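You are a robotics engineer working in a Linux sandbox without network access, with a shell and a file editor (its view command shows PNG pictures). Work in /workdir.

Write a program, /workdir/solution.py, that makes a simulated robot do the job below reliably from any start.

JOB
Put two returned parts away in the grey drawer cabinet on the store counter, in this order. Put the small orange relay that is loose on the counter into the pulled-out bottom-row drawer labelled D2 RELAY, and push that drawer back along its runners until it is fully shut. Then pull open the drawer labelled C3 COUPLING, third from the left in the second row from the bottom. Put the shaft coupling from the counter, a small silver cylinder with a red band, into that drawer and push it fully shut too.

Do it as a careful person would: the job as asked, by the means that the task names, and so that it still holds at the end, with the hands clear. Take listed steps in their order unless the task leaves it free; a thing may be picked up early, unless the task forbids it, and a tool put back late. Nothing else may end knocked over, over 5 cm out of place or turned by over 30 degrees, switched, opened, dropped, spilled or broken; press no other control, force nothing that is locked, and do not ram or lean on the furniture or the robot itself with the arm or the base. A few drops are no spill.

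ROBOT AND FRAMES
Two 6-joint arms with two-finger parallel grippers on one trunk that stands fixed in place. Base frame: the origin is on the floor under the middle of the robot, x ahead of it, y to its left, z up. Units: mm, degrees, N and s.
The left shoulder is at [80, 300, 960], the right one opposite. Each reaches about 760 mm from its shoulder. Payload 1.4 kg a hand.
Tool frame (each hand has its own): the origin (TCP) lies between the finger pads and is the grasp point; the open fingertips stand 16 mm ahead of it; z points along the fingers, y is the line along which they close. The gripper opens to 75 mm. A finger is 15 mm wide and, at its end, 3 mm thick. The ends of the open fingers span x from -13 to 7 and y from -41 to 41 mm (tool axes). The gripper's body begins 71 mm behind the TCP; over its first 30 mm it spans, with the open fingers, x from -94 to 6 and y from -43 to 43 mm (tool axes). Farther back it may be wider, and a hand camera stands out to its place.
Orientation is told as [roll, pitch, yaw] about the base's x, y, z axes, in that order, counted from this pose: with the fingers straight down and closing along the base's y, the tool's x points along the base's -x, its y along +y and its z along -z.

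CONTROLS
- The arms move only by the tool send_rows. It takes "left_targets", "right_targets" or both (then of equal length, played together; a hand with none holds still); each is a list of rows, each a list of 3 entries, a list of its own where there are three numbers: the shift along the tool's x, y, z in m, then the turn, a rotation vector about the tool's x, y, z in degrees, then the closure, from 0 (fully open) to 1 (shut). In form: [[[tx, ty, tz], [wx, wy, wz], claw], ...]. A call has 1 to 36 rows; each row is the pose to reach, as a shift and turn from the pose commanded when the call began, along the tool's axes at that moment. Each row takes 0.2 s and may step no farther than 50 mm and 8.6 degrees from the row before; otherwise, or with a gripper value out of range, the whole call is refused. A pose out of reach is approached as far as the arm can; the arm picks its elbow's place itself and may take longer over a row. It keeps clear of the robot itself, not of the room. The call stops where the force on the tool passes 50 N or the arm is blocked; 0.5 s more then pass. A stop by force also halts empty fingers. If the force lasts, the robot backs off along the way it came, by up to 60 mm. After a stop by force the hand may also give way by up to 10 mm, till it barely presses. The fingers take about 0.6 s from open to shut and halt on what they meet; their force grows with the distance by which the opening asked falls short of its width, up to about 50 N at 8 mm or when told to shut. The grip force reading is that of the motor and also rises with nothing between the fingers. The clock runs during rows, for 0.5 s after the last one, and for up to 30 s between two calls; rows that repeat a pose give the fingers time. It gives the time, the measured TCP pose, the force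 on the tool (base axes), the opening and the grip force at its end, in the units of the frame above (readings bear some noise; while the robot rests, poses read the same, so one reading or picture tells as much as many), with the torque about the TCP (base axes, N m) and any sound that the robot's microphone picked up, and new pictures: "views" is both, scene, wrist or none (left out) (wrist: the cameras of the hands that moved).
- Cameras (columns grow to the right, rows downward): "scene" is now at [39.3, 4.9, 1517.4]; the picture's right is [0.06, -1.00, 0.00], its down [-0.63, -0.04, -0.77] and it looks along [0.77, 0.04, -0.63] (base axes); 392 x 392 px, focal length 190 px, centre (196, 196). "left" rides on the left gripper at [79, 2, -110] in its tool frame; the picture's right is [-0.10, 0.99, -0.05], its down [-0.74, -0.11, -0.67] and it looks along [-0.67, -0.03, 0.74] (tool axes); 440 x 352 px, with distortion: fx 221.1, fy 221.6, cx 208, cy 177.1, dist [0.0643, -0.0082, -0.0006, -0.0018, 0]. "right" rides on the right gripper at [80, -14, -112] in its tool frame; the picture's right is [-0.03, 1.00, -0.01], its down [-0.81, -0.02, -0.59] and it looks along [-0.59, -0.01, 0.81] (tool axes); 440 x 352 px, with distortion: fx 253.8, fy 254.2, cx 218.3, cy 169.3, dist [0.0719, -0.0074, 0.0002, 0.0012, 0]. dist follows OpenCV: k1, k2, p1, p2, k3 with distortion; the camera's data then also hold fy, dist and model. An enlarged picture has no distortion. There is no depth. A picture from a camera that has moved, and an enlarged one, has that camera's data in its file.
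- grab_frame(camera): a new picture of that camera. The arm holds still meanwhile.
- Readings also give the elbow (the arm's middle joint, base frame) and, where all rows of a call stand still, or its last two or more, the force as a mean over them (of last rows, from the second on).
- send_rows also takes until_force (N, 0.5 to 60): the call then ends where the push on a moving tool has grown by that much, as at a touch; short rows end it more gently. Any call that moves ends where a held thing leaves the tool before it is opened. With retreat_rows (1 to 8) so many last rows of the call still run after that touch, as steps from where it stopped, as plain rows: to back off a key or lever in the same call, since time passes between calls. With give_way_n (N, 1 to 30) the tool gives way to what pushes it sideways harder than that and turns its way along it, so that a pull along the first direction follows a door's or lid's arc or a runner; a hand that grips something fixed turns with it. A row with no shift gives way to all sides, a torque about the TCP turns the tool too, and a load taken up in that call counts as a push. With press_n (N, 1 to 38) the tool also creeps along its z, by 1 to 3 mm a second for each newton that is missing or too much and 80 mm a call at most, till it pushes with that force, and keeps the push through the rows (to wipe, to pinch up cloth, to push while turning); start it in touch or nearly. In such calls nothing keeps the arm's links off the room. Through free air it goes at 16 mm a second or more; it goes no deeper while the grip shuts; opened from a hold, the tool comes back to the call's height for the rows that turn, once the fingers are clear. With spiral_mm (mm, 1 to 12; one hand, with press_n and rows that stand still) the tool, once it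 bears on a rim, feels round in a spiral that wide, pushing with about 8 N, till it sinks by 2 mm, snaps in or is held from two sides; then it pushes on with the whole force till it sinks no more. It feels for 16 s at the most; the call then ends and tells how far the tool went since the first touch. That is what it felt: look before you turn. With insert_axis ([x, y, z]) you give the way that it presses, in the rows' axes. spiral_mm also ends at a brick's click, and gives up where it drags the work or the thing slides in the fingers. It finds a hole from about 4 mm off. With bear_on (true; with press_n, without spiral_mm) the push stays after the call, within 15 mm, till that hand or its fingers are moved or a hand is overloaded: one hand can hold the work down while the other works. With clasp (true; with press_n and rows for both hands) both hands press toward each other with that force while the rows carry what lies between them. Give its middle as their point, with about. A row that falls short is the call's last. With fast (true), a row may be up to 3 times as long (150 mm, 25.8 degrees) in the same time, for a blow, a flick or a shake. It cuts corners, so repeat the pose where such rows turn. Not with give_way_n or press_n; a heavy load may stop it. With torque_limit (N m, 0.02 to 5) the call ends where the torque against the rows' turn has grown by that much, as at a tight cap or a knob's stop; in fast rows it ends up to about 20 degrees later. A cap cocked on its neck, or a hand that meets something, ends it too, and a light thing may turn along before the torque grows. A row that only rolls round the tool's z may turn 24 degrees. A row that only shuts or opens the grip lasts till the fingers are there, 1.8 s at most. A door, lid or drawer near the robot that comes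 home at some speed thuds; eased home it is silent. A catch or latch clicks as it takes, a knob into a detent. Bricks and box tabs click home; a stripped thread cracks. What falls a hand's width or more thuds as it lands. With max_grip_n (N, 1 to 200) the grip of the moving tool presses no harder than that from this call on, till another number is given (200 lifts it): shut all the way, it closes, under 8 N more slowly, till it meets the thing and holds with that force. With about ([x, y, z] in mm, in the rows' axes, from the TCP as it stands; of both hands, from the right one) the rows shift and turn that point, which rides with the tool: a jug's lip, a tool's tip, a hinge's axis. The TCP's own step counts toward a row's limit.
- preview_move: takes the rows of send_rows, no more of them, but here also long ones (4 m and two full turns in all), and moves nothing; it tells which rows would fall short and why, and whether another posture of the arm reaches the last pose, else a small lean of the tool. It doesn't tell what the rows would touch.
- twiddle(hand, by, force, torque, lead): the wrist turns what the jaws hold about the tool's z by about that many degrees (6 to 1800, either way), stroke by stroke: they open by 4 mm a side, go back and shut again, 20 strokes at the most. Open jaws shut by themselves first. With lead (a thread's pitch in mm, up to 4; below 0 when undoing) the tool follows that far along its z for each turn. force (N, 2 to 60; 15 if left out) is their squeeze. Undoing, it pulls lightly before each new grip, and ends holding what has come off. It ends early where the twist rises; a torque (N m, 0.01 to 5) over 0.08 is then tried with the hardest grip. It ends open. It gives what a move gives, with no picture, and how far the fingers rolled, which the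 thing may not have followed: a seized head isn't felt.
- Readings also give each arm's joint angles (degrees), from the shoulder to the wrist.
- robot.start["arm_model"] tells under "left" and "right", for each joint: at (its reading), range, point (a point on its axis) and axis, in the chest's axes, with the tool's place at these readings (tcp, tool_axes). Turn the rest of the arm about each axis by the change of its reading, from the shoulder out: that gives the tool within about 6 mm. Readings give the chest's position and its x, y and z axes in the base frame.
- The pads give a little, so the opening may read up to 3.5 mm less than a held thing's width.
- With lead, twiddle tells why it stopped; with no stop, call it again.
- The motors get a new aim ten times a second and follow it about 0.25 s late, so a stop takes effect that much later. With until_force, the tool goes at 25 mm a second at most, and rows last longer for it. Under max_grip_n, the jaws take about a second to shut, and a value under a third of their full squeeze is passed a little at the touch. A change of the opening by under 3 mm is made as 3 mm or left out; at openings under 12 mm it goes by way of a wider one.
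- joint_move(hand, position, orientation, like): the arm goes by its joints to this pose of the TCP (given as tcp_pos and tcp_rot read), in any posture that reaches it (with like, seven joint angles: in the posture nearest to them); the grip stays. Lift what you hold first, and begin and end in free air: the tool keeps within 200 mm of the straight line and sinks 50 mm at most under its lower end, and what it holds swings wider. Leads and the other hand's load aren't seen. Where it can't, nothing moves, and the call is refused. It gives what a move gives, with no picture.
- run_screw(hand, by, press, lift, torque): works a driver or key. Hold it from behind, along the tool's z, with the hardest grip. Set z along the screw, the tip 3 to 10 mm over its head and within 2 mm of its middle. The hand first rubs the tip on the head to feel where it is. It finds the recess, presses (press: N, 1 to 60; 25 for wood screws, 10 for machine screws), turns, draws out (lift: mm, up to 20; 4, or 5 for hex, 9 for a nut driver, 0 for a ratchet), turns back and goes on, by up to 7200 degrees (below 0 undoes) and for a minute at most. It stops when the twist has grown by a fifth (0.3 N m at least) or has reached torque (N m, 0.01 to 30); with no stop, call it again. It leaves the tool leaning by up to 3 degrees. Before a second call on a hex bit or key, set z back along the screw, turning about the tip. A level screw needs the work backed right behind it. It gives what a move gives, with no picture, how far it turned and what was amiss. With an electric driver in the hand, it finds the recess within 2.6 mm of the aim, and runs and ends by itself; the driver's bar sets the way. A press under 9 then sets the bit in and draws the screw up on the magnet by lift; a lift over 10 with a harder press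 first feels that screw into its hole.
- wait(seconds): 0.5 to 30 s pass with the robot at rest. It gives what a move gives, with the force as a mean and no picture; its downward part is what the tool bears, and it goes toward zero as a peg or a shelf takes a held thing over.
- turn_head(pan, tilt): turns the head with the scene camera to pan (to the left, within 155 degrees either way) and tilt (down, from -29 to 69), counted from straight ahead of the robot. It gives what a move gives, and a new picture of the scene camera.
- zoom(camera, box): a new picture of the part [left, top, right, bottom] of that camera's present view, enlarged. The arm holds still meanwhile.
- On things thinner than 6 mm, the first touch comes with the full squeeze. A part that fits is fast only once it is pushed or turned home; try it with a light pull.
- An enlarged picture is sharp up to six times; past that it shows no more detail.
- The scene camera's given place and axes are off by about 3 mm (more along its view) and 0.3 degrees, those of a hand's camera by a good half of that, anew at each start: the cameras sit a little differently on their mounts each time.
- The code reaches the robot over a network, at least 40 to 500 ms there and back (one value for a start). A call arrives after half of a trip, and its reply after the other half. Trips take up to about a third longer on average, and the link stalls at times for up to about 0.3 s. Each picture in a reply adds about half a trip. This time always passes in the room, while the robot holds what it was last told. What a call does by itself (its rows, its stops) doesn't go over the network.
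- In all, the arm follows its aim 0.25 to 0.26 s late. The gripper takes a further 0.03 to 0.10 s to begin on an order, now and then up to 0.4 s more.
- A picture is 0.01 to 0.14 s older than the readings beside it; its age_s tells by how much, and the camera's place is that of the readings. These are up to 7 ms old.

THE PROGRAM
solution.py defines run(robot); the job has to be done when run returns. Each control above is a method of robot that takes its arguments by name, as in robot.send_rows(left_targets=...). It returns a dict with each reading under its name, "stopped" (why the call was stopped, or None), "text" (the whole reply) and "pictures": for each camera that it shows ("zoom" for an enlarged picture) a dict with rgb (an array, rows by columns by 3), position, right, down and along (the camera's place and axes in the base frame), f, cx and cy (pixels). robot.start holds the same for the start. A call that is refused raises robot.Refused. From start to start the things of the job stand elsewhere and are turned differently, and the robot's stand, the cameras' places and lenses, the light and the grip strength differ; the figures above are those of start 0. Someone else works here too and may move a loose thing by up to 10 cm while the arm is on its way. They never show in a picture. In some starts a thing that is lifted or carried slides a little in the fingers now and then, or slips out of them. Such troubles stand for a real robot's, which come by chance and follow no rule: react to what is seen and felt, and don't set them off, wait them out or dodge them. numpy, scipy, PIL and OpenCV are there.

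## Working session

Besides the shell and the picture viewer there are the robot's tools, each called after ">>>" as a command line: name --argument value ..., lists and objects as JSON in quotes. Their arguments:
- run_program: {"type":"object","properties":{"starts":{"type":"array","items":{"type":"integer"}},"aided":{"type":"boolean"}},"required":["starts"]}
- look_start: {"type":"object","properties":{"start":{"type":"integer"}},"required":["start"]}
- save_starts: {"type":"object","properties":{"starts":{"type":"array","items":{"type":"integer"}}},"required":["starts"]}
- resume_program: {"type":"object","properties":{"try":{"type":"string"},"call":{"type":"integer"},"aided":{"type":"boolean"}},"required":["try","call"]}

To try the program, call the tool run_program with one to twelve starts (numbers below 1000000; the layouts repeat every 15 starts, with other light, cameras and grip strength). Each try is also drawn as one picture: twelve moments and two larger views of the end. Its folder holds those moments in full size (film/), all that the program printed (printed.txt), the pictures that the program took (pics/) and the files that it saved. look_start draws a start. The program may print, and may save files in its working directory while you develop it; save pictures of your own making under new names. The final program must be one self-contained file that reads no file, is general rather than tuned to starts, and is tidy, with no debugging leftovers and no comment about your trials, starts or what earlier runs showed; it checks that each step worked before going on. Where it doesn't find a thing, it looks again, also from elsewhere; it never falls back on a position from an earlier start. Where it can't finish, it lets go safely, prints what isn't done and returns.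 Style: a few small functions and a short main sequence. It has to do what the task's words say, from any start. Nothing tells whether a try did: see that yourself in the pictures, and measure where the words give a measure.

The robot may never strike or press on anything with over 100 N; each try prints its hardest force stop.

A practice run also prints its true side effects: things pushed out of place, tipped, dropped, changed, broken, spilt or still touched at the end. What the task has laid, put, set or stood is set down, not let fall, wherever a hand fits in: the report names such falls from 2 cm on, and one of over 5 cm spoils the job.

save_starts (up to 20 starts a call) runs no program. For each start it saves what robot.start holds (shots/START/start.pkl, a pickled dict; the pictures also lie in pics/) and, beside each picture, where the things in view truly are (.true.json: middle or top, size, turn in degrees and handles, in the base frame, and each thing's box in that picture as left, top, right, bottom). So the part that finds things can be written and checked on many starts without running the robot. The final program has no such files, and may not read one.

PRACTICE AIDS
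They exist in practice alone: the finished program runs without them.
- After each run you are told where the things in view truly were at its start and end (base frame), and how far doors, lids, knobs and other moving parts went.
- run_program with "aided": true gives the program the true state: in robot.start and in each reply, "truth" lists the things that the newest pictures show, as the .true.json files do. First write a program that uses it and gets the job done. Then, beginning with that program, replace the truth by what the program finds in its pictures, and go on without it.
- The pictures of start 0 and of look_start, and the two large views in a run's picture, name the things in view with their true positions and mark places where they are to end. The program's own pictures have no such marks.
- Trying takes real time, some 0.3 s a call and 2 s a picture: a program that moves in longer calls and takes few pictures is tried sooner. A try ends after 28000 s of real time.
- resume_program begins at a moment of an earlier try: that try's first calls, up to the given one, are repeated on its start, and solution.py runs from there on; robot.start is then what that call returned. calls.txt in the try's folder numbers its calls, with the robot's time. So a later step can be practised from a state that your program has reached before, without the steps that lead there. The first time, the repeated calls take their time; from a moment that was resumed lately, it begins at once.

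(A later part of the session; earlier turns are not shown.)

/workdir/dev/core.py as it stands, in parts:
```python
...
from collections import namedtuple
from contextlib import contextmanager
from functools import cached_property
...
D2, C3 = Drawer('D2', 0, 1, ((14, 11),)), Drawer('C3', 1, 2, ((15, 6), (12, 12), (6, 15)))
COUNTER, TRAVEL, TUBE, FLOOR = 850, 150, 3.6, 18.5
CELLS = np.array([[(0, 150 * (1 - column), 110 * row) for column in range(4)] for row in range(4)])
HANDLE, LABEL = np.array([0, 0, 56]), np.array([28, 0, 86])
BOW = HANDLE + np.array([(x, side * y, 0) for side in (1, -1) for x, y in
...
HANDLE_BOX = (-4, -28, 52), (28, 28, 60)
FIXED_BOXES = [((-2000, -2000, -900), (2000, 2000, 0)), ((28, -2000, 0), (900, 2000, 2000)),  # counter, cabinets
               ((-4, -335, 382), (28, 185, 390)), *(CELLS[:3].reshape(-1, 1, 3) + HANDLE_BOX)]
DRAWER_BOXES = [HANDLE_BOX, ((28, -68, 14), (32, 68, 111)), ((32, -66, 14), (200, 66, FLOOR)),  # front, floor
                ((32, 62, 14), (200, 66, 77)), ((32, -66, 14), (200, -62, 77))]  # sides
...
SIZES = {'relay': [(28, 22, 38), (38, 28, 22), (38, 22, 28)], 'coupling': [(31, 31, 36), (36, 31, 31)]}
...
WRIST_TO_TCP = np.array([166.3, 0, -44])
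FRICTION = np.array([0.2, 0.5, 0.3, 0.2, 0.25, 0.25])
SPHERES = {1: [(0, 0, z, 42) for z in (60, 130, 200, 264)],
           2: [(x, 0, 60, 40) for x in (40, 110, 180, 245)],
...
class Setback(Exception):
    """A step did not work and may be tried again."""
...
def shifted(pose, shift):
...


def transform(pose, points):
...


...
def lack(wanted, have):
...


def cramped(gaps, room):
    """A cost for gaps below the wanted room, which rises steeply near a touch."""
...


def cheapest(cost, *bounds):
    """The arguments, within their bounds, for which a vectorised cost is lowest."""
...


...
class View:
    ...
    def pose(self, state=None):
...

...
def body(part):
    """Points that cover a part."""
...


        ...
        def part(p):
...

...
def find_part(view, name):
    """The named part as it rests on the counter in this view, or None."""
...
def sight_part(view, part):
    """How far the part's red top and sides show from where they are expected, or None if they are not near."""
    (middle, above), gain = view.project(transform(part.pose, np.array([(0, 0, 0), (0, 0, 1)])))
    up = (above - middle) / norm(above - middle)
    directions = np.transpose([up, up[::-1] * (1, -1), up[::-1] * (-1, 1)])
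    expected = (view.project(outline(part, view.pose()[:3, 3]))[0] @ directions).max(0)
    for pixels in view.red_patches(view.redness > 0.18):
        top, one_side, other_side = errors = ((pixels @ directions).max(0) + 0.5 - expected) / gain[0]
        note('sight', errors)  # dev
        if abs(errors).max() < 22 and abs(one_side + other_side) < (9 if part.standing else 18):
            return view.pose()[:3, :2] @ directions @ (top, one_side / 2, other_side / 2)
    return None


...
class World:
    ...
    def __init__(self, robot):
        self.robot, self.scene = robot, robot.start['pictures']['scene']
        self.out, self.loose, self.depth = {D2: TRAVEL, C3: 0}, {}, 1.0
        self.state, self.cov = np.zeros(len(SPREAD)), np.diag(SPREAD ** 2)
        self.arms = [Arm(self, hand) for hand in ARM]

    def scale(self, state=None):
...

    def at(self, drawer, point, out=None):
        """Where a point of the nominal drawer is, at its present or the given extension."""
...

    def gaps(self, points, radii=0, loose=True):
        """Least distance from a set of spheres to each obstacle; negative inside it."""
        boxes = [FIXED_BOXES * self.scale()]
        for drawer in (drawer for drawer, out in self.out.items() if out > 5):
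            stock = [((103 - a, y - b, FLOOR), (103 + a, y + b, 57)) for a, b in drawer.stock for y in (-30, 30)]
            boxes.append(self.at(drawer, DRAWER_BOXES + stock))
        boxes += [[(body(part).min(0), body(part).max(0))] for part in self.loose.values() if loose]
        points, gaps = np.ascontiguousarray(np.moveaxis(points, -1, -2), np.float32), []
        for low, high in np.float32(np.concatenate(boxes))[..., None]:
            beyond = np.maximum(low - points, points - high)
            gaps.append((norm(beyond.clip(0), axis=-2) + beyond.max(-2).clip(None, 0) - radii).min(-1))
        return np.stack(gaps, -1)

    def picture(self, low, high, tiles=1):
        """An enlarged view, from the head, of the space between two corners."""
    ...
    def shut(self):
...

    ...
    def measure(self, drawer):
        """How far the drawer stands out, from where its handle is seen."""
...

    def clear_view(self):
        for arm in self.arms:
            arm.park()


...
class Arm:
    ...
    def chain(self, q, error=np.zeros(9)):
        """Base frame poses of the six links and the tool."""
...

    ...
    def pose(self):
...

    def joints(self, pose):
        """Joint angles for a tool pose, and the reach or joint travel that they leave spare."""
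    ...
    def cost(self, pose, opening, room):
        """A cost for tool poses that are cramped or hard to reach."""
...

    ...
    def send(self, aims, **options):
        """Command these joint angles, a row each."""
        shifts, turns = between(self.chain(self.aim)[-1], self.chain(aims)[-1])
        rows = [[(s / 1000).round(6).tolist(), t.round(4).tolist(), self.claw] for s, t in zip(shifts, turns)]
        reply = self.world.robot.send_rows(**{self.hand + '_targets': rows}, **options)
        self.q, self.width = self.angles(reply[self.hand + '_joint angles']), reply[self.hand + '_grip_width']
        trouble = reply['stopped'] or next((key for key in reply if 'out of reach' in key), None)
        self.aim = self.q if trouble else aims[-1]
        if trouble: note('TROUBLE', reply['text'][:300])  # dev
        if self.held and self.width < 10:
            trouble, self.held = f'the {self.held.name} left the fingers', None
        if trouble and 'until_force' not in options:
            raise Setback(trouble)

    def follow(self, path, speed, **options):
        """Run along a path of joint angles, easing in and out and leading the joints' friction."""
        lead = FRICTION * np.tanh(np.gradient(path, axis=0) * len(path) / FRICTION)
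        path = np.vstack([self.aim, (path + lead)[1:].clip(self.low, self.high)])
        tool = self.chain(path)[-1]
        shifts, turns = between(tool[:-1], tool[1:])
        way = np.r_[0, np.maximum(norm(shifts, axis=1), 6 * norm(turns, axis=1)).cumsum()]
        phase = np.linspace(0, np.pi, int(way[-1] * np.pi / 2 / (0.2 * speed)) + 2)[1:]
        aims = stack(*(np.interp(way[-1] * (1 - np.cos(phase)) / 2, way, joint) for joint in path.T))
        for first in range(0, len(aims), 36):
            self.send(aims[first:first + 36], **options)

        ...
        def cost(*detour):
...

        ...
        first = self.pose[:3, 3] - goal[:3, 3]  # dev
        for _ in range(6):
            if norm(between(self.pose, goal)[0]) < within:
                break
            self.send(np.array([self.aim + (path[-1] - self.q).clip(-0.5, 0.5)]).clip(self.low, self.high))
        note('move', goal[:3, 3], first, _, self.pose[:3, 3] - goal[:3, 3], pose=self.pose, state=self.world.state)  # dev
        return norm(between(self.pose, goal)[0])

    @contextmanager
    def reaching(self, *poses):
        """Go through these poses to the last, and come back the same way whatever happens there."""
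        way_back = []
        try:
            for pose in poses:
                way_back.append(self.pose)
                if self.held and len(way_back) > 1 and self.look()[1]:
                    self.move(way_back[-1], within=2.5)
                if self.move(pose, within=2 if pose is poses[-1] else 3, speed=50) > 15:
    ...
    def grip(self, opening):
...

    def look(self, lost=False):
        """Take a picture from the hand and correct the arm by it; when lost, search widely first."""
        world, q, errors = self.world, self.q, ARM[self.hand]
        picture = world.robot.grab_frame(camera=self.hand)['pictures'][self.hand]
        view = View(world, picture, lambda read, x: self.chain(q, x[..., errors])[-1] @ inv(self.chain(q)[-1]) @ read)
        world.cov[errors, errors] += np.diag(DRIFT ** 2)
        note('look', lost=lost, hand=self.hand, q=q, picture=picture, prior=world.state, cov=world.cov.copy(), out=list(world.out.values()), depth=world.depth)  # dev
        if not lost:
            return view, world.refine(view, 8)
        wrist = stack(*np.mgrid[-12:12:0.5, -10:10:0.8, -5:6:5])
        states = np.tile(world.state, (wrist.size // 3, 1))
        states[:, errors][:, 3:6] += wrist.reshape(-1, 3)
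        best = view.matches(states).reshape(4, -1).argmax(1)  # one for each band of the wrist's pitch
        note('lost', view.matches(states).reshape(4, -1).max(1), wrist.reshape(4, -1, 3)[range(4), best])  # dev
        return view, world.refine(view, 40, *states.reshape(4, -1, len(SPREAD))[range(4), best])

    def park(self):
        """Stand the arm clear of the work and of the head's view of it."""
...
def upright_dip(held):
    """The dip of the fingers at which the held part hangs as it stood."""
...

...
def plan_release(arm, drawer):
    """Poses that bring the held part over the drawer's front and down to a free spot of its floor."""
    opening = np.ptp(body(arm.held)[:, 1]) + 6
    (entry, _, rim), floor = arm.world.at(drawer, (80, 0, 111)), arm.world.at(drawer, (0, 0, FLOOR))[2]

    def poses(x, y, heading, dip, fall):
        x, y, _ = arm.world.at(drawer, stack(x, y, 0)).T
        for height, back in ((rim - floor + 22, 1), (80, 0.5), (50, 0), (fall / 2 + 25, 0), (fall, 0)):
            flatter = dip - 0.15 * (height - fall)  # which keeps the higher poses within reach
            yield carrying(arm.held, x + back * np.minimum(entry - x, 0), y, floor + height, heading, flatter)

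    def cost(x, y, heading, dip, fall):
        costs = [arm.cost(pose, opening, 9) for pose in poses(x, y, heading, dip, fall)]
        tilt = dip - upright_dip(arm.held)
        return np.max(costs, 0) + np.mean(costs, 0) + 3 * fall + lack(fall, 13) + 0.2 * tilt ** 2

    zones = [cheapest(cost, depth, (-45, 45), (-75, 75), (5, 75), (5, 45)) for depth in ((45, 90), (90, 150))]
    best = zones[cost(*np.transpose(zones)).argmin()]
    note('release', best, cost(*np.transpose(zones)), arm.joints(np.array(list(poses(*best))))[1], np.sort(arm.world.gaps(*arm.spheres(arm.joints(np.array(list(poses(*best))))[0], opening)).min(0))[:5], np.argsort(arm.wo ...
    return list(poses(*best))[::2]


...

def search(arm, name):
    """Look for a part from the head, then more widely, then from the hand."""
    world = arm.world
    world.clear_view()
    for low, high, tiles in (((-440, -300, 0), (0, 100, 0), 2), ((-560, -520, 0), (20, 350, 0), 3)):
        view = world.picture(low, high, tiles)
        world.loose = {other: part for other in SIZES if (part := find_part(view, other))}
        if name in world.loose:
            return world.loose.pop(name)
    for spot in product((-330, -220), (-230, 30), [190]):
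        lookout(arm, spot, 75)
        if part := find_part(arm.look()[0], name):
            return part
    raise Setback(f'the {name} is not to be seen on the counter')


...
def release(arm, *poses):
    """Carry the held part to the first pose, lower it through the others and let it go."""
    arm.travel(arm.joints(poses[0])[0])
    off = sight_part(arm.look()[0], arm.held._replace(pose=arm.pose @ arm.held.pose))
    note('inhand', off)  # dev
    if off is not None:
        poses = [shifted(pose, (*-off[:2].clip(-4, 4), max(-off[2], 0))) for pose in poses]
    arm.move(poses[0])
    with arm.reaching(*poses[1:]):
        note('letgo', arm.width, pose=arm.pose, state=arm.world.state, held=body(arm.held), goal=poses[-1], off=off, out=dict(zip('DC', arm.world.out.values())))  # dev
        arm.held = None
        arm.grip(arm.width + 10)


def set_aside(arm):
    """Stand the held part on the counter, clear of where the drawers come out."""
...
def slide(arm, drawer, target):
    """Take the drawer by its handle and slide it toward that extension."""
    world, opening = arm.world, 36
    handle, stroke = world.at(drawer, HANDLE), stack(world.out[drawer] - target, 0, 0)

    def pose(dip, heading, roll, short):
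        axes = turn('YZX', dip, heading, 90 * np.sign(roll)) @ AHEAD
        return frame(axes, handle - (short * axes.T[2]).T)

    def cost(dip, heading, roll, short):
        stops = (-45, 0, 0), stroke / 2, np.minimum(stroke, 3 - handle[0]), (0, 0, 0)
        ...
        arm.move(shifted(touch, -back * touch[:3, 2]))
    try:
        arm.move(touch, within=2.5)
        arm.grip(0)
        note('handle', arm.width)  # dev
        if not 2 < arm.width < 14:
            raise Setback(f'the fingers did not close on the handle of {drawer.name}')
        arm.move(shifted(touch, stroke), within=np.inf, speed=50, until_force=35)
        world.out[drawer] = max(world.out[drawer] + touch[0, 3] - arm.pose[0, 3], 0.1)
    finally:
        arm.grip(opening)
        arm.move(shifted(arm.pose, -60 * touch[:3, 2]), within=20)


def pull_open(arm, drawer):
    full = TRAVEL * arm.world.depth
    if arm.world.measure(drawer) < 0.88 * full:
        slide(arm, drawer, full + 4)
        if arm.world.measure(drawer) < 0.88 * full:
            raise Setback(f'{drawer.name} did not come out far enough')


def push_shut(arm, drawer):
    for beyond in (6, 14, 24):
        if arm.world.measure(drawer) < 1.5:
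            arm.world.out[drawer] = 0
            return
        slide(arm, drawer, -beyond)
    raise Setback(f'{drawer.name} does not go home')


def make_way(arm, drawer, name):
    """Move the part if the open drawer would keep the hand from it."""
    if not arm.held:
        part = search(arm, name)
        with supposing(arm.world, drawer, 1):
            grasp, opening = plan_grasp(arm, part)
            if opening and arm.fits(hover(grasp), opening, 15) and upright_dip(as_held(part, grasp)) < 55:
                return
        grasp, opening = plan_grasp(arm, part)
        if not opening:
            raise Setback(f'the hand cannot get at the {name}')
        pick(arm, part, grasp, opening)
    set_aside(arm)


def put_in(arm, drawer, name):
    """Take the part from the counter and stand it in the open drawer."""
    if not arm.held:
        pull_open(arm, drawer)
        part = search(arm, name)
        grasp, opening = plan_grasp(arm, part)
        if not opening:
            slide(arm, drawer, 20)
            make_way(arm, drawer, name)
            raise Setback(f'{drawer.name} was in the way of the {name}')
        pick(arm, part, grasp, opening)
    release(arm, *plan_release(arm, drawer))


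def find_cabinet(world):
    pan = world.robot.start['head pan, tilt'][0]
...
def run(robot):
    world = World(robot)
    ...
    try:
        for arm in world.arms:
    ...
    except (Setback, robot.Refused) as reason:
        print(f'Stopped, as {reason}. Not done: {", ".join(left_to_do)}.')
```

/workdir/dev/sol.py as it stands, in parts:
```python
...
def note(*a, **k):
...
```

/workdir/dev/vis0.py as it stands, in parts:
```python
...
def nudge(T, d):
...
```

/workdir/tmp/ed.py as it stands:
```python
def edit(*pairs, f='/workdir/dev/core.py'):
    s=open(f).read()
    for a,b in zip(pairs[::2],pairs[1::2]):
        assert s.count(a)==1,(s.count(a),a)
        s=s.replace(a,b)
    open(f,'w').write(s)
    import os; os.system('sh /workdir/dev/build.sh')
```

```bash
cd /workdir && PYTHONPATH=tmp python3 - <<'E'
from ed import edit
s=open('dev/core.py').read()
def seg(a,b): i=s.index(a); return s[i:s.index(b,i)]
edit(
"FRICTION = np.array([0.2, 0.5, 0.3, 0.2, 0.25, 0.25])\n",
"""# How far the joints trail their command: at the least, more at full stretch, and by the sag there.
FRICTION, STRAIN, SAG = np.array([(0.2, 0.15, 0.35, 0.4, 0.3, 0.3), (0, 0.85, 0.2, 0, 0, 0), (0, 0.3, 0.1, 0.1, 0, 0)])
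""",
"        lead = FRICTION * np.tanh(np.gradient(path, axis=0) * len(path) / FRICTION)\n",
"""        stretch = norm(self.chain(path)[3][:, :2, 3] - self.base[:2], axis=1, keepdims=True) / 500
        lead = (FRICTION + stretch * STRAIN) * np.tanh(np.gradient(path, axis=0) * len(path) / 0.3) - stretch * SAG
""",
"""        if abs(errors).max() < 22 and abs(one_side + other_side) < (9 if part.standing else 18):
            return view.pose()[:3, :2] @ directions @ (top, one_side / 2, other_side / 2)
""","""        if abs(errors).max() < 20 and abs(one_side + other_side) < 6:
            return view.pose()[:3, :2] @ directions @ (top, one_side / 2, other_side / 2)
        if (norm(pixels - middle, axis=1) < 12 * gain[0]).sum() > 20:
            return np.zeros(3)  # it is there, but partly hidden or in line with the other part
""",
"HANDLE, LABEL = np.array([0, 0, 56]), np.array([28, 0, 86])","HANDLE = np.array([0, 0, 56])",
"    @contextmanager\n    def reaching",
'''    def nudge(self, step):
        """Go on in such small steps until the tool no longer follows them."""
        for _ in range(14):
            before = self.pose
            force = self.send(np.array([self.aim + self.joints(shifted(before, step))[0] - self.q]), until_force=25)
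            note('nudge', (self.pose - before)[:3, 3], force)  # dev
            if (self.pose - before)[:3, 3] @ step < 0.4 * step @ step or force > 32:
                break

    @contextmanager
    def reaching''',
'"""Command these joint angles, a row each."""','"""Command these joint angles, a row each; tell the force on the tool at the end."""',
"""            raise Setback(trouble)
""","""            raise Setback(trouble)
        return norm(reply[self.hand + '_wrist_force'])
""",
"""            trouble, self.held = f'the {self.held.name} left the fingers', None
""","""            trouble = f'the {self.held.name} slipped out of the fingers'
            self.let_go()
""",
"    def look(self, lost=False):",'''    def let_go(self):
        self.world.left_at[self.held.name], self.held = self.pose[:3, 3], None
        self.grip(self.width + 9)

    def look(self, lost=False):''',
"""        arm.held = None
        arm.grip(arm.width + 10)
""","        arm.let_go()\n",
"        self.out, self.loose, self.depth = {D2: TRAVEL, C3: 0}, {}, 1.0\n",
"""        self.out, self.depth = {D2: TRAVEL, C3: 0}, 1.0  # how far the drawers stand out; their length factor
        self.loose, self.left_at = {}, {}  # the parts to keep clear of; where parts left the fingers
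""",
"""        tilt = dip - upright_dip(arm.held)
        return np.max(costs, 0) + np.mean(costs, 0) + 3 * fall + lack(fall, 13) + 0.2 * tilt ** 2
""","""        landing = transform(way[-1], body(arm.held)) * (1, 1, 0) + (0, 0, floor + 20)
        return (np.max(costs, 0) + np.mean(costs, 0) + cramped(arm.world.gaps(landing), 4) / 5
                + 3 * fall + lack(fall, 13) + 0.2 * (dip - upright_dip(arm.held)) ** 2)
""",
"        costs = [arm.cost(pose, opening, 9) for pose in poses(x, y, heading, dip, fall)]\n",
"        way = list(poses(x, y, heading, dip, fall))\n        costs = [arm.cost(pose, opening, 9) for pose in way]\n",
"world, opening = arm.world, 36","world, opening = arm.world, 50",
"""        world.out[drawer] = max(world.out[drawer] + touch[0, 3] - arm.pose[0, 3], 0.1)
""","""        arm.nudge(3 * np.sign(stroke))
        arm.send(arm.q[None])
        world.out[drawer] = max(world.out[drawer] + touch[0, 3] - arm.pose[0, 3], 0.1)
""",
"Take the drawer by its handle and slide it toward that extension.","Take the drawer by its handle, slide it to that extension and ease it on to its stop.",
"slide(arm, drawer, full + 4)","slide(arm, drawer, 0.97 * full)",
seg("    for beyond in (6, 14, 24):","def make_way"),
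'''    for beyond in (0, 4, 8):
        slide(arm, drawer, -beyond)
        if arm.world.measure(drawer) < 1:
            arm.world.out[drawer] = 0
            return
    raise Setback(f'{drawer.name} does not go home')


''',
"def push_shut(arm, drawer):\n","def push_shut(arm, drawer):\n    arm.world.measure(drawer)\n",
seg("def search(arm, name):","    for spot in product((-330"),
'''def search(arm, name):
    """Look for a part from the head, then from the hand."""
    if part := arm.world.look_for(name):
        return part
''',
"    def clear_view(self):",'''    def look_for(self, name):
        """The part, if the head sees it in front of the cabinet or farther round; else None."""
        self.clear_view()
        for low, high, tiles in (((-440, -300, 0), (0, 100, 0), 2), ((-560, -520, 0), (20, 350, 0), 3)):
            view = self.picture(low, high, tiles)
            self.loose = {other: part for other in SIZES if (part := find_part(view, other))}
            if name in self.loose:
                return self.loose.pop(name)
        return None

    def holds(self, drawer, name):
        """Whether the part left the fingers over the open drawer and has not come down on the counter."""
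        over = name in self.left_at and abs(self.left_at[name] - self.at(drawer, (100, 0, 0)))[:2].max() < 100
        return over and not self.look_for(name)

    def clear_view(self):''',
"""    if not arm.held:
        pull_open(arm, drawer)
""","""    if not arm.held:
        if arm.world.holds(drawer, name):
            return
        pull_open(arm, drawer)
""",
"            slide(arm, drawer, 20)\n","            slide(arm, drawer, 0)\n",
"    release(arm, *plan_release(arm, drawer))\n","""    release(arm, *plan_release(arm, drawer))
    if not arm.world.holds(drawer, name):
        raise Setback(f'the {name} is still on the counter')
""",
"""        print(f'Stopped, as {reason}. Not done: {", ".join(left_to_do)}.')
""","""        print(f'Stopped, as {reason}. Not done: {", ".join(left_to_do)}.')
        for arm in world.arms:
            with suppress(Setback, robot.Refused):
                if arm.held:
                    set_aside(arm)
                arm.park()
""",
"import contextmanager","import contextmanager, suppress",
)
E
OMP_NUM_THREADS=1 python3 tmp/p1.py | grep "^3 \|^4 \|^7 \|^11 " | cut -c1-150
```

```text
3 r0 r [93.8 -0.3 -0.2 23.3 35.8] [6940.5 762.8] [39.3 26.9 13.2 11.2 9.2] [3.8 6.7 7.2 29.5 30.2] [16, 20, 21, 15, 4] 4s
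3 r90 r [135.4 -37.1 6.4 11.0 40.0] [8998.5 1022.8] [72.6 42.5 10.7 9.6 8.5] [4.0 5.8 6.7 9.0 12.5] [4, 15, 16, 19, 0] 3s
3 c0 r [136.7 -35.5 7.4 10.6 37.9] [2951.1 910.0] [68.0 40.7 11.4 10.7 9.9] [4.0 6.4 6.7 8.9 13.2] [9, 16, 15, 19, 1] 3s
4 r0 r [137.6 -44.2 5.0 16.0 33.4] [8234.4 663.4] [67.4 40.6 11.8 10.5 9.1] [4.1 4.3 9.7 9.7 9.9] [4, 19, 1, 16, 15] 3s
4 r90 r [138.2 -38.4 7.5 12.4 43.0] [6799.8 1184.0] [72.4 45.4 16.5 16.0 15.5] [4.0 8.0 9.5 10.1 11.1] [4, 16, 15, 1, 19] 3s
4 c0 r [136.9 -41.9 4.2 9.5 40.3] [6662.9 1063.0] [59.5 38.9 15.1 15.0 14.9] [4.0 7.1 7.4 7.5 7.6] [9, 15, 19, 16, 1] 3s
7 r0 l [116.3 1.076 -0.0 35.7 18.5] [355.8 134.4] [53.5 34.6 14.4 11.4 7.9] [4.1 5.7 5.9 6.8 8.6] [4, 21, 20, 16, 8] 3s
7 r90 l [117.1 -0.1 0.0 35.1 15.9] [945.3 143.5] [57.2 37.7 17.2 13.8 10.0] [4.3 4.5 5.2 6.4 9.6] [20, 21, 4, 16, 8] 3s
7 c0 r [137.0 -42.3 35.7 9.1 36.3] [7857.9 865.4] [72.9 53.2 29.9 29.8 29.7] [4.1 5.5 5.8 11.6 16.5] [9, 19, 16, 1, 20] 4s
11 r0 l [118.6 0.789 -1.3 33.9 14.8] [358.7 90.3] [55.9 38.2 19.0 16.2 13.0] [4.8 5.8 6.2 6.7 7.5] [4, 20, 21, 16, 15] 3s
11 r90 l [73.1 31.0 -2.9 45.4 36.2] [699.1 1085.9] [16.4 13.5 9.6 8.5 7.4] [4.1 9.0 9.2 27.0 35.3] [16, 18, 21, 15, 20] 3s
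11 c0 l [138.1 41.5 -32.8 5.5 38.7] [15349.7 1040.6] [47.6 29.8 8.1 8.2 8.2] [4.0 6.4 7.5 9.2 19.1] [9, 16, 18, 1, 21] 3s
```

```bash
cd /workdir && PYTHONPATH=tmp python3 - <<'E'
from ed import edit
s=open('dev/core.py').read()
def seg(a,b): i=s.index(a); return s[i:s.index(b,i)]
edit(seg("FIXED_BOXES = [","DRAWER_BOXES = "),"FIXED_BOXES = [((-2000, -2000, -900), (2000, 2000, 0)), ((28, -2000, 0), (900, 2000, 2000))]  # counter, cabinets\n",
"boxes = [FIXED_BOXES * self.scale()]\n","boxes = [FIXED_BOXES * self.scale(), (self.shut()[:, None] + HANDLE_BOX) * self.scale()]\n",
"    zones = [cheapest(cost, depth, (-45, 45), (-75, 75), (5, 75), (5, 45)) for depth in ((45, 90), (90, 150))]\n",
"""    zones = [cheapest(cost, depths, (-aside, aside), (-70, 70), dips, (5, 45)) for depths, aside, dips in
             (((55, 90), 45, (25, 75)), ((90, 145), 9, (15, 50)), ((115, 160), 45, (5, 40)))]  # by the stock
""")
E
OMP_NUM_THREADS=1 python3 tmp/p1.py | sed 's/\] \[[^]]*\] \[\([^]]*\)\] \[\([^]]*\)\] \([0-9]*s\)$/] [\1] [\2] \3/' | cut -c1-150
```

```text
0 r0 r [132.9 -12.2 38.0 24.7 14.1] [742.2 207.8 107.0] [4.5 5.1 6.3 7.8 14.1] [21, 6, 18, 22, 19] 5s
0 r90 r [130.0 -10.3 39.0 26.0 14.2] [733.9 104.4 103.3] [4.1 4.7 7.0 8.6 13.4] [21, 6, 18, 22, 23] 5s
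0 c0 r [124.6 -3.7 43.7 18.1 19.9] [733.5 409.3 238.4] [4.3 4.6 7.1 9.0 9.8] [18, 21, 11, 25, 24] 5s
1 r0 r [125.2 -0.1 -0.2 35.0 15.4] [374.9 71.1 117.8] [6.9 6.9 7.5 8.4 10.9] [22, 23, 17, 6, 18] 5s
1 r90 r [131.6 -7.5 17.3 30.1 14.8] [402.8 110.3 113.3] [4.7 5.5 5.6 7.7 8.1] [18, 6, 21, 23, 17] 5s
1 c0 r [127.9 -0.1 -0.0 33.8 14.1] [221.5 101.6 162.3] [4.3 5.9 6.0 8.0 8.1] [17, 24, 25, 11, 22] 5s
2 r0 r [127.2 0.0 0.0 33.5 13.0] [257.1 60.4 68.5] [6.8 6.9 7.9 8.3 8.7] [23, 22, 17, 6, 18] 5s
2 r90 r [129.0 -0.0 -0.3 31.9 11.0] [312.9 100.7 108.9] [4.7 4.7 6.0 8.9 9.2] [22, 23, 17, 18, 6] 5s
2 c0 r [128.7 0.1 0.1 32.5 15.1] [263.1 83.2 145.7] [6.3 6.4 6.6 7.7 7.7] [17, 25, 24, 23, 22] 5s
3 r0 r [136.1 -32.1 7.8 11.5 29.4] [1422.6 694.7 577.5] [4.1 4.3 5.4 6.4 12.7] [21, 0, 17, 18, 1] 5s
3 r90 r [134.0 -27.9 9.5 12.2 30.1] [1830.2 850.0 600.4] [4.0 4.2 5.2 5.6 14.8] [18, 21, 17, 0, 22] 5s
3 c0 r [117.0 0.0 0.719 19.4 38.8] [8379.2 3152.0 3138.4] [3.6 4.3 6.4 6.6 8.2] [17, 18, 25, 24, 27] 5s
4 r0 r [140.2 -32.5 24.2 15.6 26.7] [10379.2 953.2 417.6] [4.0 4.1 5.2 11.7 16.5] [21, 18, 1, 22, 19] 5s
4 r90 r [136.8 -22.1 13.8 16.2 24.1] [8341.3 1026.3 333.1] [4.3 4.7 6.4 10.8 14.6] [21, 18, 17, 1, 22] 5s
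4 c0 r [138.5 -26.3 11.7 12.7 25.6] [8105.8 1257.6 426.7] [4.0 4.0 6.5 7.1 12.7] [18, 21, 17, 1, 22] 6s
5 r0 r [120.1 -0.1 0.0 40.0 13.6] [116.1 48.3 74.0] [8.0 8.2 8.3 8.3 9.4] [6, 17, 22, 23, 18] 5s
5 r90 r [120.5 -8.1 40.4 29.1 10.8] [140.0 72.0 79.2] [5.3 6.0 6.7 7.4 8.5] [6, 22, 23, 21, 18] 5s
5 c0 r [139.6 -21.1 33.5 30.6 15.4] [147.3 128.5 88.8] [5.1 6.8 8.4 11.1 11.9] [21, 11, 18, 22, 24] 5s
6 r0 r [124.6 -5.1 38.6 28.8 16.8] [166.1 119.3 110.6] [5.7 5.9 6.2 7.5 8.0] [21, 6, 22, 23, 18] 5s
6 r90 r [125.6 -6.2 37.2 30.6 17.0] [175.6 127.7 159.1] [4.0 4.9 6.1 7.0 7.3] [21, 6, 23, 22, 18] 5s
6 c0 r [131.0 3.5 -39.7 28.5 17.9] [501.0 143.8 153.0] [4.2 4.3 7.2 7.9 8.1] [20, 11, 24, 18, 22] 5s
7 r0 l [119.6 -0.4 0.1 34.3 16.1] [349.0 73.9 78.0] [7.0 7.0 7.8 8.2 8.3] [23, 22, 17, 6, 18] 5s
7 r90 l [118.3 0.1 -0.1 35.0 13.9] [432.3 104.7 135.5] [4.3 4.6 7.5 8.6 8.8] [23, 22, 18, 6, 17] 5s
7 c0 r [134.7 -10.7 37.5 15.1 26.4] [9350.9 435.2 409.4] [4.0 5.2 12.4 12.5 12.6] [21, 18, 22, 11, 24] 5s
8 r0 r [125.4 0.1 0.2 35.1 15.1] [234.8 68.5 93.1] [7.0 7.0 7.4 8.4 11.0] [23, 22, 17, 6, 18] 5s
8 r90 r [130.2 -7.6 16.6 31.9 12.6] [221.6 133.8 118.6] [4.9 4.9 5.2 5.9 7.6] [6, 18, 21, 23, 22] 5s
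8 c0 r [126.6 0.1 -0.2 34.2 15.1] [213.5 81.0 82.5] [5.8 6.8 7.0 7.6 7.7] [17, 25, 24, 22, 23] 6s
9 r0 r [118.5 0.0 -0.0 33.1 14.3] [154.3 66.8 239.7] [7.1 7.2 7.3 7.6 14.3] [18, 23, 22, 6, 19] 5s
9 r90 r [115.9 0.0 -0.2 34.4 13.9] [159.2 102.4 137.0] [4.7 4.8 7.3 8.0 13.9] [23, 22, 18, 6, 19] 5s
9 c0 r [128.5 -0.1 0.0 31.9 11.2] [172.1 72.8 110.0] [5.5 6.4 6.6 8.0 8.0] [17, 24, 25, 23, 22] 5s
10 r0 l [125.9 2.3 0.0 31.0 14.4] [233.6 86.5 164.5] [6.1 6.7 7.1 7.2 7.5] [17, 23, 22, 6, 18] 5s
10 r90 l [125.4 -0.1 0.1 30.9 13.6] [239.7 95.8 129.8] [5.7 5.8 6.5 7.0 7.7] [23, 22, 17, 18, 6] 5s
10 c0 l [127.3 0.0 -0.3 33.9 17.0] [302.9 108.1 114.5] [5.4 6.7 6.9 7.9 7.9] [17, 22, 23, 24, 25] 6s
11 r0 l [119.5 0.5 0.0 34.6 15.2] [341.3 68.7 148.9] [6.8 6.9 7.2 9.1 12.5] [23, 22, 17, 18, 6] 5s
11 r90 l [128.1 7.8 -18.4 29.5 14.7] [695.0 92.5 103.0] [5.2 6.7 6.9 7.2 8.0] [18, 20, 23, 6, 17] 5s
11 c0 l [139.1 41.5 -30.0 6.2 35.2] [31784.7 130144.2 824.8] [4.0 6.8 8.1 17.2 19.5] [20, 18, 1, 23, 25] 6s
12 r0 r [117.3 0.886 0.1 32.4 14.7] [136.2 64.0 65.8] [7.3 7.6 7.8 8.3 9.1] [23, 22, 17, 6, 18] 5s
12 r90 r [116.9 0.0 0.1 33.0 13.7] [117.7 78.0 98.3] [5.8 5.9 8.2 8.3 8.7] [23, 22, 6, 17, 18] 5s
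12 c0 r [123.6 0.0 -0.0 37.0 15.2] [144.6 78.7 103.4] [6.5 6.8 6.8 7.3 8.0] [17, 27, 26, 11, 25] 5s
13 r0 r [116.7 0.3 0.4 33.1 16.2] [183.0 81.7 201.6] [6.7 6.9 7.4 8.3 9.9] [23, 22, 17, 6, 18] 5s
13 r90 r [115.6 -0.0 -0.2 33.9 14.0] [206.0 117.9 142.7] [4.0 4.1 8.3 8.4 8.8] [22, 23, 6, 17, 18] 5s
13 c0 r [131.2 -6.6 36.0 25.8 16.4] [178.2 132.8 129.9] [4.3 4.5 8.3 8.5 9.5] [21, 11, 24, 18, 25] 5s
14 r0 r [124.9 0.3 0.1 29.9 13.0] [206.3 95.7 119.4] [5.7 6.4 6.5 6.6 6.8] [18, 23, 22, 6, 17] 5s
14 r90 r [124.7 0.1 0.1 30.3 9.9] [211.8 127.1 173.2] [4.2 4.4 5.8 6.7 7.0] [23, 22, 18, 6, 17] 5s
14 c0 r [127.9 -0.0 0.0 33.2 15.7] [236.4 114.4 142.1] [4.5 6.2 6.3 6.9 6.9] [17, 24, 25, 23, 22] 6s
```

```bash
cd /workdir && PYTHONPATH=tmp python3 - <<'E'
from ed import edit
s=open('dev/core.py').read()
def seg(a,b): i=s.index(a); return s[i:s.index(b,i)]
edit(seg("    zones = [cheapest(cost, depths","    best = zones"),
"""    zones = [cheapest(cost, (55, 90), (-45, 45), (-70, 70), (25, 75), (5, 45)),  # in front of the stock
             cheapest(cost, (90, 145), (-12, 12), (-60, 60), (12, 50), (5, 45)),  # between it
             cheapest(cost, (128, 160), sorted((10 * arm.side, 45 * arm.side)), (-50, 50), (3, 35), (5, 45))]  # behind
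""")
E
OMP_NUM_THREADS=1 python3 tmp/p1.py | grep "^3 \|^4 \|^7 \|^11 "| sed 's/\] \[[^]]*\] \[\([^]]*\)\] \[\([^]]*\)\] \([0-9]*s\)$/] [\1] [\2] \3/' | cut -c1-150
```

```text
3 r0 r [136.0 -31.4 8.9 11.7 28.8] [1422.6 689.9 569.5] [4.0 4.4 6.1 6.7 12.7] [21, 0, 18, 17, 1] 5s
3 r90 r [133.9 -27.9 9.3 12.5 29.8] [1830.2 1158.2 597.0] [4.0 4.1 4.5 5.8 14.6] [21, 18, 17, 0, 22] 5s
3 c0 r [136.2 -19.8 12.5 11.5 28.0] [8379.2 3190.0 503.2] [4.0 4.2 5.2 11.8 12.3] [21, 18, 17, 19, 22] 6s
4 r0 r [136.9 -19.7 14.4 16.2 21.1] [10379.2 946.3 273.6] [4.1 4.5 5.0 8.6 11.8] [21, 18, 17, 1, 22] 5s
4 r90 r [137.3 -15.8 16.3 15.5 22.8] [8341.3 556.1 319.4] [4.1 4.2 5.2 9.6 13.0] [21, 18, 17, 1, 0] 5s
4 c0 r [138.3 -26.0 11.1 12.9 25.4] [8105.8 1259.4 421.9] [4.0 4.2 4.7 7.3 12.3] [21, 18, 17, 1, 22] 6s
7 r0 l [119.6 -0.0 -0.0 34.3 16.0] [349.0 73.6 216.3] [6.9 6.9 7.7 8.2 8.4] [22, 23, 17, 18, 6] 5s
7 r90 l [132.8 17.6 -13.9 27.7 18.0] [432.3 236.3 161.8] [4.4 4.9 6.1 7.1 7.2] [20, 18, 17, 23, 6] 5s
7 c0 r [137.0 -10.9 37.8 14.3 27.1] [9350.9 419.4 418.2] [4.1 5.9 11.9 13.2 14.0] [21, 18, 11, 1, 19] 6s
11 r0 l [119.8 -0.1 -0.5 34.6 15.3] [341.3 68.8 165.2] [7.0 7.0 7.1 9.0 12.1] [22, 17, 23, 18, 6] 5s
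11 r90 l [129.4 2.4 -44.5 23.8 17.2] [695.0 157.0 168.5] [4.0 4.6 6.4 7.0 13.3] [6, 20, 18, 22, 23] 5s
11 c0 l [139.4 38.3 -32.7 5.5 34.9] [31784.7 92302.8 821.6] [4.0 6.4 7.8 17.1 19.3] [20, 18, 1, 23, 25] 5s
```

>>> run_program --starts '[3,4,5,7,11]' --aided true

```text
start 3: the program ran to its end; ended at 374 s after 174 calls; force stops 0; side effects: timer relay was let fall 3 cm into its place; shaft coupling was let fall 3 cm into its place; picture: runs/013_start3/film.png
truly, at the start (base frame, mm): timer relay middle [540.0, -190.0, 803.0], turned -53.0 degrees; electrics cabinet drawer d-two middle [770.0, -148.0, 828.0], slid to 145.5 (shut 0.0, open 146.0); electrics cabinet drawer c-three middle [910.0, -288.0, 935.0], slid to 0.0 (shut 0.0, open 146.0); shaft coupling middle [566.0, -283.0, 801.0], turned 14.0 degrees; pre-inked stamp middle [577.0, 302.0, 817.0], turned -92.0 degrees; issue card middle [599.0, 115.0, 785.0], turned -88.0 degrees
truly, at the end (base frame, mm): timer relay middle [961.0, -173.0, 821.0], turned 11.0 degrees; electrics cabinet drawer d-two middle [915.0, -154.0, 828.0], slid to -0.0 (shut 0.0, open 146.0); electrics cabinet drawer c-three middle [910.0, -288.0, 935.0], slid to 0.1 (shut 0.0, open 146.0); shaft coupling middle [974.0, -317.0, 925.0], turned 97.0 degrees; pre-inked stamp middle [577.0, 302.0, 817.0], turned -92.0 degrees
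truly, parts that move: electrics cabinet drawer d-two slides from 0 (shut) to 146 (open) mm: 145.5 at the start, -0 to 145.5 on the way, -0 at the end; electrics cabinet drawer c-three slides from 0 (shut) to 146 (open) mm: 0 at the start, 0 to 145.5 on the way, 0.1 at the end; electrics cabinet drawer b-three slides from 0 (shut) to 146 (open) mm: 0 at the start, 0 to 0 on the way, 0 at the end; electrics cabinet drawer b-two slides from 0 (shut) to 146 (open) mm: 0 at the start, 0 to 0 on the way, 0 at the end; electrics cabinet drawer a-three slides from 0 (shut) to 146 (open) mm: 0 at the start, 0 to 0 on the way, 0 at the end; electrics cabinet drawer c-two slides from 0 (shut) to 146 (open) mm: 0 at the start, 0 to 0 on the way, 0 at the end; electrics cabinet drawer a-two slides from 0 (shut) to 146 (open) mm: 0 at the start, 0 to 0 on the way, 0 at the end; electrics cabinet drawer b-four slides from 0 (shut) to 146 (open) mm: 0 at the start, 0 to 0 on the way, 0 at the end

start 4: the program ran to its end; ended at 319 s after 171 calls; force stops 0; side effects: timer relay was let fall 3 cm into its place; shaft coupling was let fall 4 cm into its place; picture: runs/013_start4/film.png
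truly, at the start (base frame, mm): timer relay middle [419.0, -115.0, 895.0], turned 81.0 degrees; electrics cabinet drawer d-two middle [714.0, -30.0, 922.0], slid to 143.7 (shut 0.0, open 144.0); electrics cabinet drawer c-three middle [865.0, -189.0, 1038.0], slid to 0.0 (shut 0.0, open 144.0); shaft coupling middle [438.0, -174.0, 896.0], turned 12.0 degrees; issue card middle [461.0, 270.0, 876.0], turned -84.0 degrees; pre-inked stamp middle [402.0, 475.0, 912.0], turned -88.0 degrees
truly, at the end (base frame, mm): timer relay middle [913.0, -40.0, 915.0], turned 17.0 degrees; electrics cabinet drawer d-two middle [858.0, -24.0, 922.0], slid to -0.0 (shut 0.0, open 144.0); electrics cabinet drawer c-three middle [865.0, -189.0, 1038.0], slid to -0.0 (shut 0.0, open 144.0); shaft coupling middle [919.0, -226.0, 1032.0], turned 4.0 degrees; pre-inked stamp middle [402.0, 475.0, 912.0], turned -88.0 degrees; issue card middle [461.0, 270.0, 876.0], turned -84.0 degrees
truly, parts that move: electrics cabinet drawer d-two slides from 0 (shut) to 144 (open) mm: 143.7 at the start, -0 to 143.7 on the way, -0 at the end; electrics cabinet drawer c-three slides from 0 (shut) to 144 (open) mm: 0 at the start, 0 to 143.7 on the way, -0 at the end; electrics cabinet drawer b-three slides from 0 (shut) to 144 (open) mm: 0 at the start, 0 to 0 on the way, 0 at the end; electrics cabinet drawer b-two slides from 0 (shut) to 144 (open) mm: 0 at the start, 0 to 0 on the way, 0 at the end; electrics cabinet drawer c-two slides from 0 (shut) to 144 (open) mm: 0 at the start, 0 to 0 on the way, 0 at the end; electrics cabinet drawer a-three slides from 0 (shut) to 144 (open) mm: 0 at the start, 0 to 0 on the way, 0 at the end; electrics cabinet drawer a-two slides from 0 (shut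) to 144 (open) mm: 0 at the start, 0 to 0 on the way, 0 at the end; electrics cabinet drawer d-three slides from 0 (shut) to 144 (open) mm: 0 at the start, 0 to 0 on the way, 0 at the end
  return _methods._mean(a, axis=axis, dtype=dtype,
  ret = ret.dtype.type(ret / rcount)

start 5: the program ran to its end; ended at 308 s after 182 calls; force stops 0; side effects: none; picture: runs/013_start5/film.png
truly, at the start (base frame, mm): timer relay middle [390.0, -342.0, 923.0], turned 10.0 degrees; electrics cabinet drawer d-two middle [630.0, -474.0, 947.0], slid to 163.6 (shut 0.0, open 164.0); electrics cabinet drawer c-three middle [636.0, -708.0, 1057.0], slid to 0.0 (shut 0.0, open 164.0); shaft coupling middle [321.0, -372.0, 923.0], turned -27.0 degrees
truly, at the end (base frame, mm): timer relay middle [764.0, -603.0, 942.0], turned -43.0 degrees; electrics cabinet drawer d-two middle [749.0, -586.0, 947.0], slid to -0.0 (shut 0.0, open 164.0); electrics cabinet drawer c-three middle [636.0, -708.0, 1057.0], slid to -0.0 (shut 0.0, open 164.0); shaft coupling middle [654.0, -757.0, 1052.0], turned -23.0 degrees; electrics cabinet drawer b-four middle [522.0, -829.0, 1168.0], slid to 0.0 (shut 0.0, open 164.0); electrics cabinet drawer c-four middle [522.0, -829.0, 1057.0], slid to 0.0 (shut 0.0, open 164.0)
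truly, parts that move: electrics cabinet drawer d-two slides from 0 (shut) to 164 (open) mm: 163.6 at the start, -0 to 163.6 on the way, -0 at the end; electrics cabinet drawer c-three slides from 0 (shut) to 164 (open) mm: 0 at the start, 0 to 163.6 on the way, -0 at the end; electrics cabinet drawer b-four slides from 0 (shut) to 164 (open) mm: 0 at the start, 0 to 0 on the way, 0 at the end; electrics cabinet drawer c-four slides from 0 (shut) to 164 (open) mm: 0 at the start, 0 to 0 on the way, 0 at the end; electrics cabinet drawer b-three slides from 0 (shut) to 164 (open) mm: 0 at the start, 0 to 0 on the way, 0 at the end; electrics cabinet drawer b-two slides from 0 (shut) to 164 (open) mm: 0 at the start, 0 to 0 on the way, 0 at the end; electrics cabinet drawer c-two slides from 0 (shut) to 164 (open) mm: 0 at the start, 0 to 0 on the way, 0 at the end; electrics cabinet drawer a-three slides from 0 (shut) to 164 (open) mm: 0 at the start, 0 to 0 on the way, 0 at the end

start 7: the program ran to its end; ended at 415 s after 209 calls; force stops 0; side effects: shaft coupling was let fall 3 cm into its place; picture: runs/013_start7/film.png
truly, at the start (base frame, mm): timer relay middle [367.0, 61.0, 889.0], turned -82.0 degrees; electrics cabinet drawer d-two middle [680.0, 112.0, 917.0], slid to 138.8 (shut 0.0, open 147.0); electrics cabinet drawer c-three middle [816.0, -40.0, 1036.0], slid to 0.0 (shut 0.0, open 147.0); shaft coupling middle [399.0, -48.0, 888.0], turned -19.0 degrees; issue card middle [445.0, 401.0, 870.0], turned -87.0 degrees
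truly, at the end (base frame, mm): timer relay middle [845.0, 110.0, 910.0], turned 0.0 degrees; electrics cabinet drawer d-two middle [818.0, 109.0, 917.0], slid to -0.0 (shut 0.0, open 147.0); electrics cabinet drawer c-three middle [816.0, -40.0, 1036.0], slid to -0.0 (shut 0.0, open 147.0); shaft coupling middle [858.0, -49.0, 1028.0], turned -40.0 degrees; pre-inked stamp middle [375.0, 609.0, 906.0], turned -91.0 degrees; issue card middle [445.0, 401.0, 870.0], turned -87.0 degrees
truly, parts that move: electrics cabinet drawer d-two slides from 0 (shut) to 147 (open) mm: 138.8 at the start, -0 to 138.8 on the way, -0 at the end; electrics cabinet drawer c-three slides from 0 (shut) to 147 (open) mm: 0 at the start, 0 to 147 on the way, -0 at the end; electrics cabinet drawer b-one slides from 0 (shut) to 147 (open) mm: 0 at the start, 0 to 0 on the way, 0 at the end; electrics cabinet drawer b-two slides from 0 (shut) to 147 (open) mm: 0 at the start, 0 to 0 on the way, 0 at the end; electrics cabinet drawer c-one slides from 0 (shut) to 147 (open) mm: 0 at the start, 0 to 0 on the way, 0 at the end; electrics cabinet drawer c-two slides from 0 (shut) to 147 (open) mm: 0 at the start, 0 to 0 on the way, 0 at the end; electrics cabinet drawer a-one slides from 0 (shut) to 147 (open) mm: 0 at the start, 0 to 0 on the way, 0 at the end; electrics cabinet drawer a-two slides from 0 (shut) to 147 (open) mm: 0 at the start, 0 to 0 on the way, 0 at the end
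Trying again: the fingers did not close on the relay.
Trying again: the relay slipped out of the fingers.
  return _methods._mean(a, axis=axis, dtype=dtype,
  ret = ret.dtype.type(ret / rcount)

start 11: the program ran to its end; ended at 351 s after 176 calls; force stops 1, the hardest at 50 N; side effects: shaft coupling was let fall 3 cm into its place; picture: runs/013_start11/film.png
truly, at the start (base frame, mm): timer relay middle [466.0, 99.0, 915.0], turned 14.0 degrees; electrics cabinet drawer d-two middle [684.0, 166.0, 942.0], slid to 144.6 (shut 0.0, open 148.0); electrics cabinet drawer c-three middle [845.0, 36.0, 1060.0], slid to 0.0 (shut 0.0, open 148.0); shaft coupling middle [565.0, -7.0, 913.0], turned -13.0 degrees; issue card middle [409.0, 420.0, 896.0], turned -79.0 degrees; pre-inked stamp middle [477.0, 641.0, 932.0], turned -83.0 degrees
truly, at the end (base frame, mm): timer relay middle [873.0, 190.0, 936.0], turned -35.0 degrees; electrics cabinet drawer d-two middle [828.0, 183.0, 942.0], slid to -0.0 (shut 0.0, open 148.0); electrics cabinet drawer c-three middle [845.0, 36.0, 1060.0], slid to -0.0 (shut 0.0, open 148.0); shaft coupling middle [898.0, 80.0, 1051.0], turned -8.0 degrees; issue card middle [409.0, 420.0, 896.0], turned -79.0 degrees; pre-inked stamp middle [477.0, 641.0, 932.0], turned -83.0 degrees
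truly, parts that move: electrics cabinet drawer d-two slides from 0 (shut) to 148 (open) mm: 144.6 at the start, -0 to 144.6 on the way, -0 at the end; electrics cabinet drawer c-three slides from 0 (shut) to 148 (open) mm: 0 at the start, 0 to 147.9 on the way, -0 at the end; electrics cabinet drawer b-one slides from 0 (shut) to 148 (open) mm: 0 at the start, 0 to 0 on the way, 0 at the end; electrics cabinet drawer b-two slides from 0 (shut) to 148 (open) mm: 0 at the start, 0 to 0 on the way, 0 at the end; electrics cabinet drawer c-one slides from 0 (shut) to 148 (open) mm: 0 at the start, 0 to 0 on the way, 0 at the end; electrics cabinet drawer c-two slides from 0 (shut) to 148 (open) mm: 0 at the start, 0 to 0 on the way, 0 at the end; electrics cabinet drawer a-one slides from 0 (shut) to 148 (open) mm: -0 at the start, -0 to -0 on the way, -0 at the end; electrics cabinet drawer a-two slides from 0 (shut) to 148 (open) mm: 0 at the start, 0 to 0 on the way, 0 at the end
```

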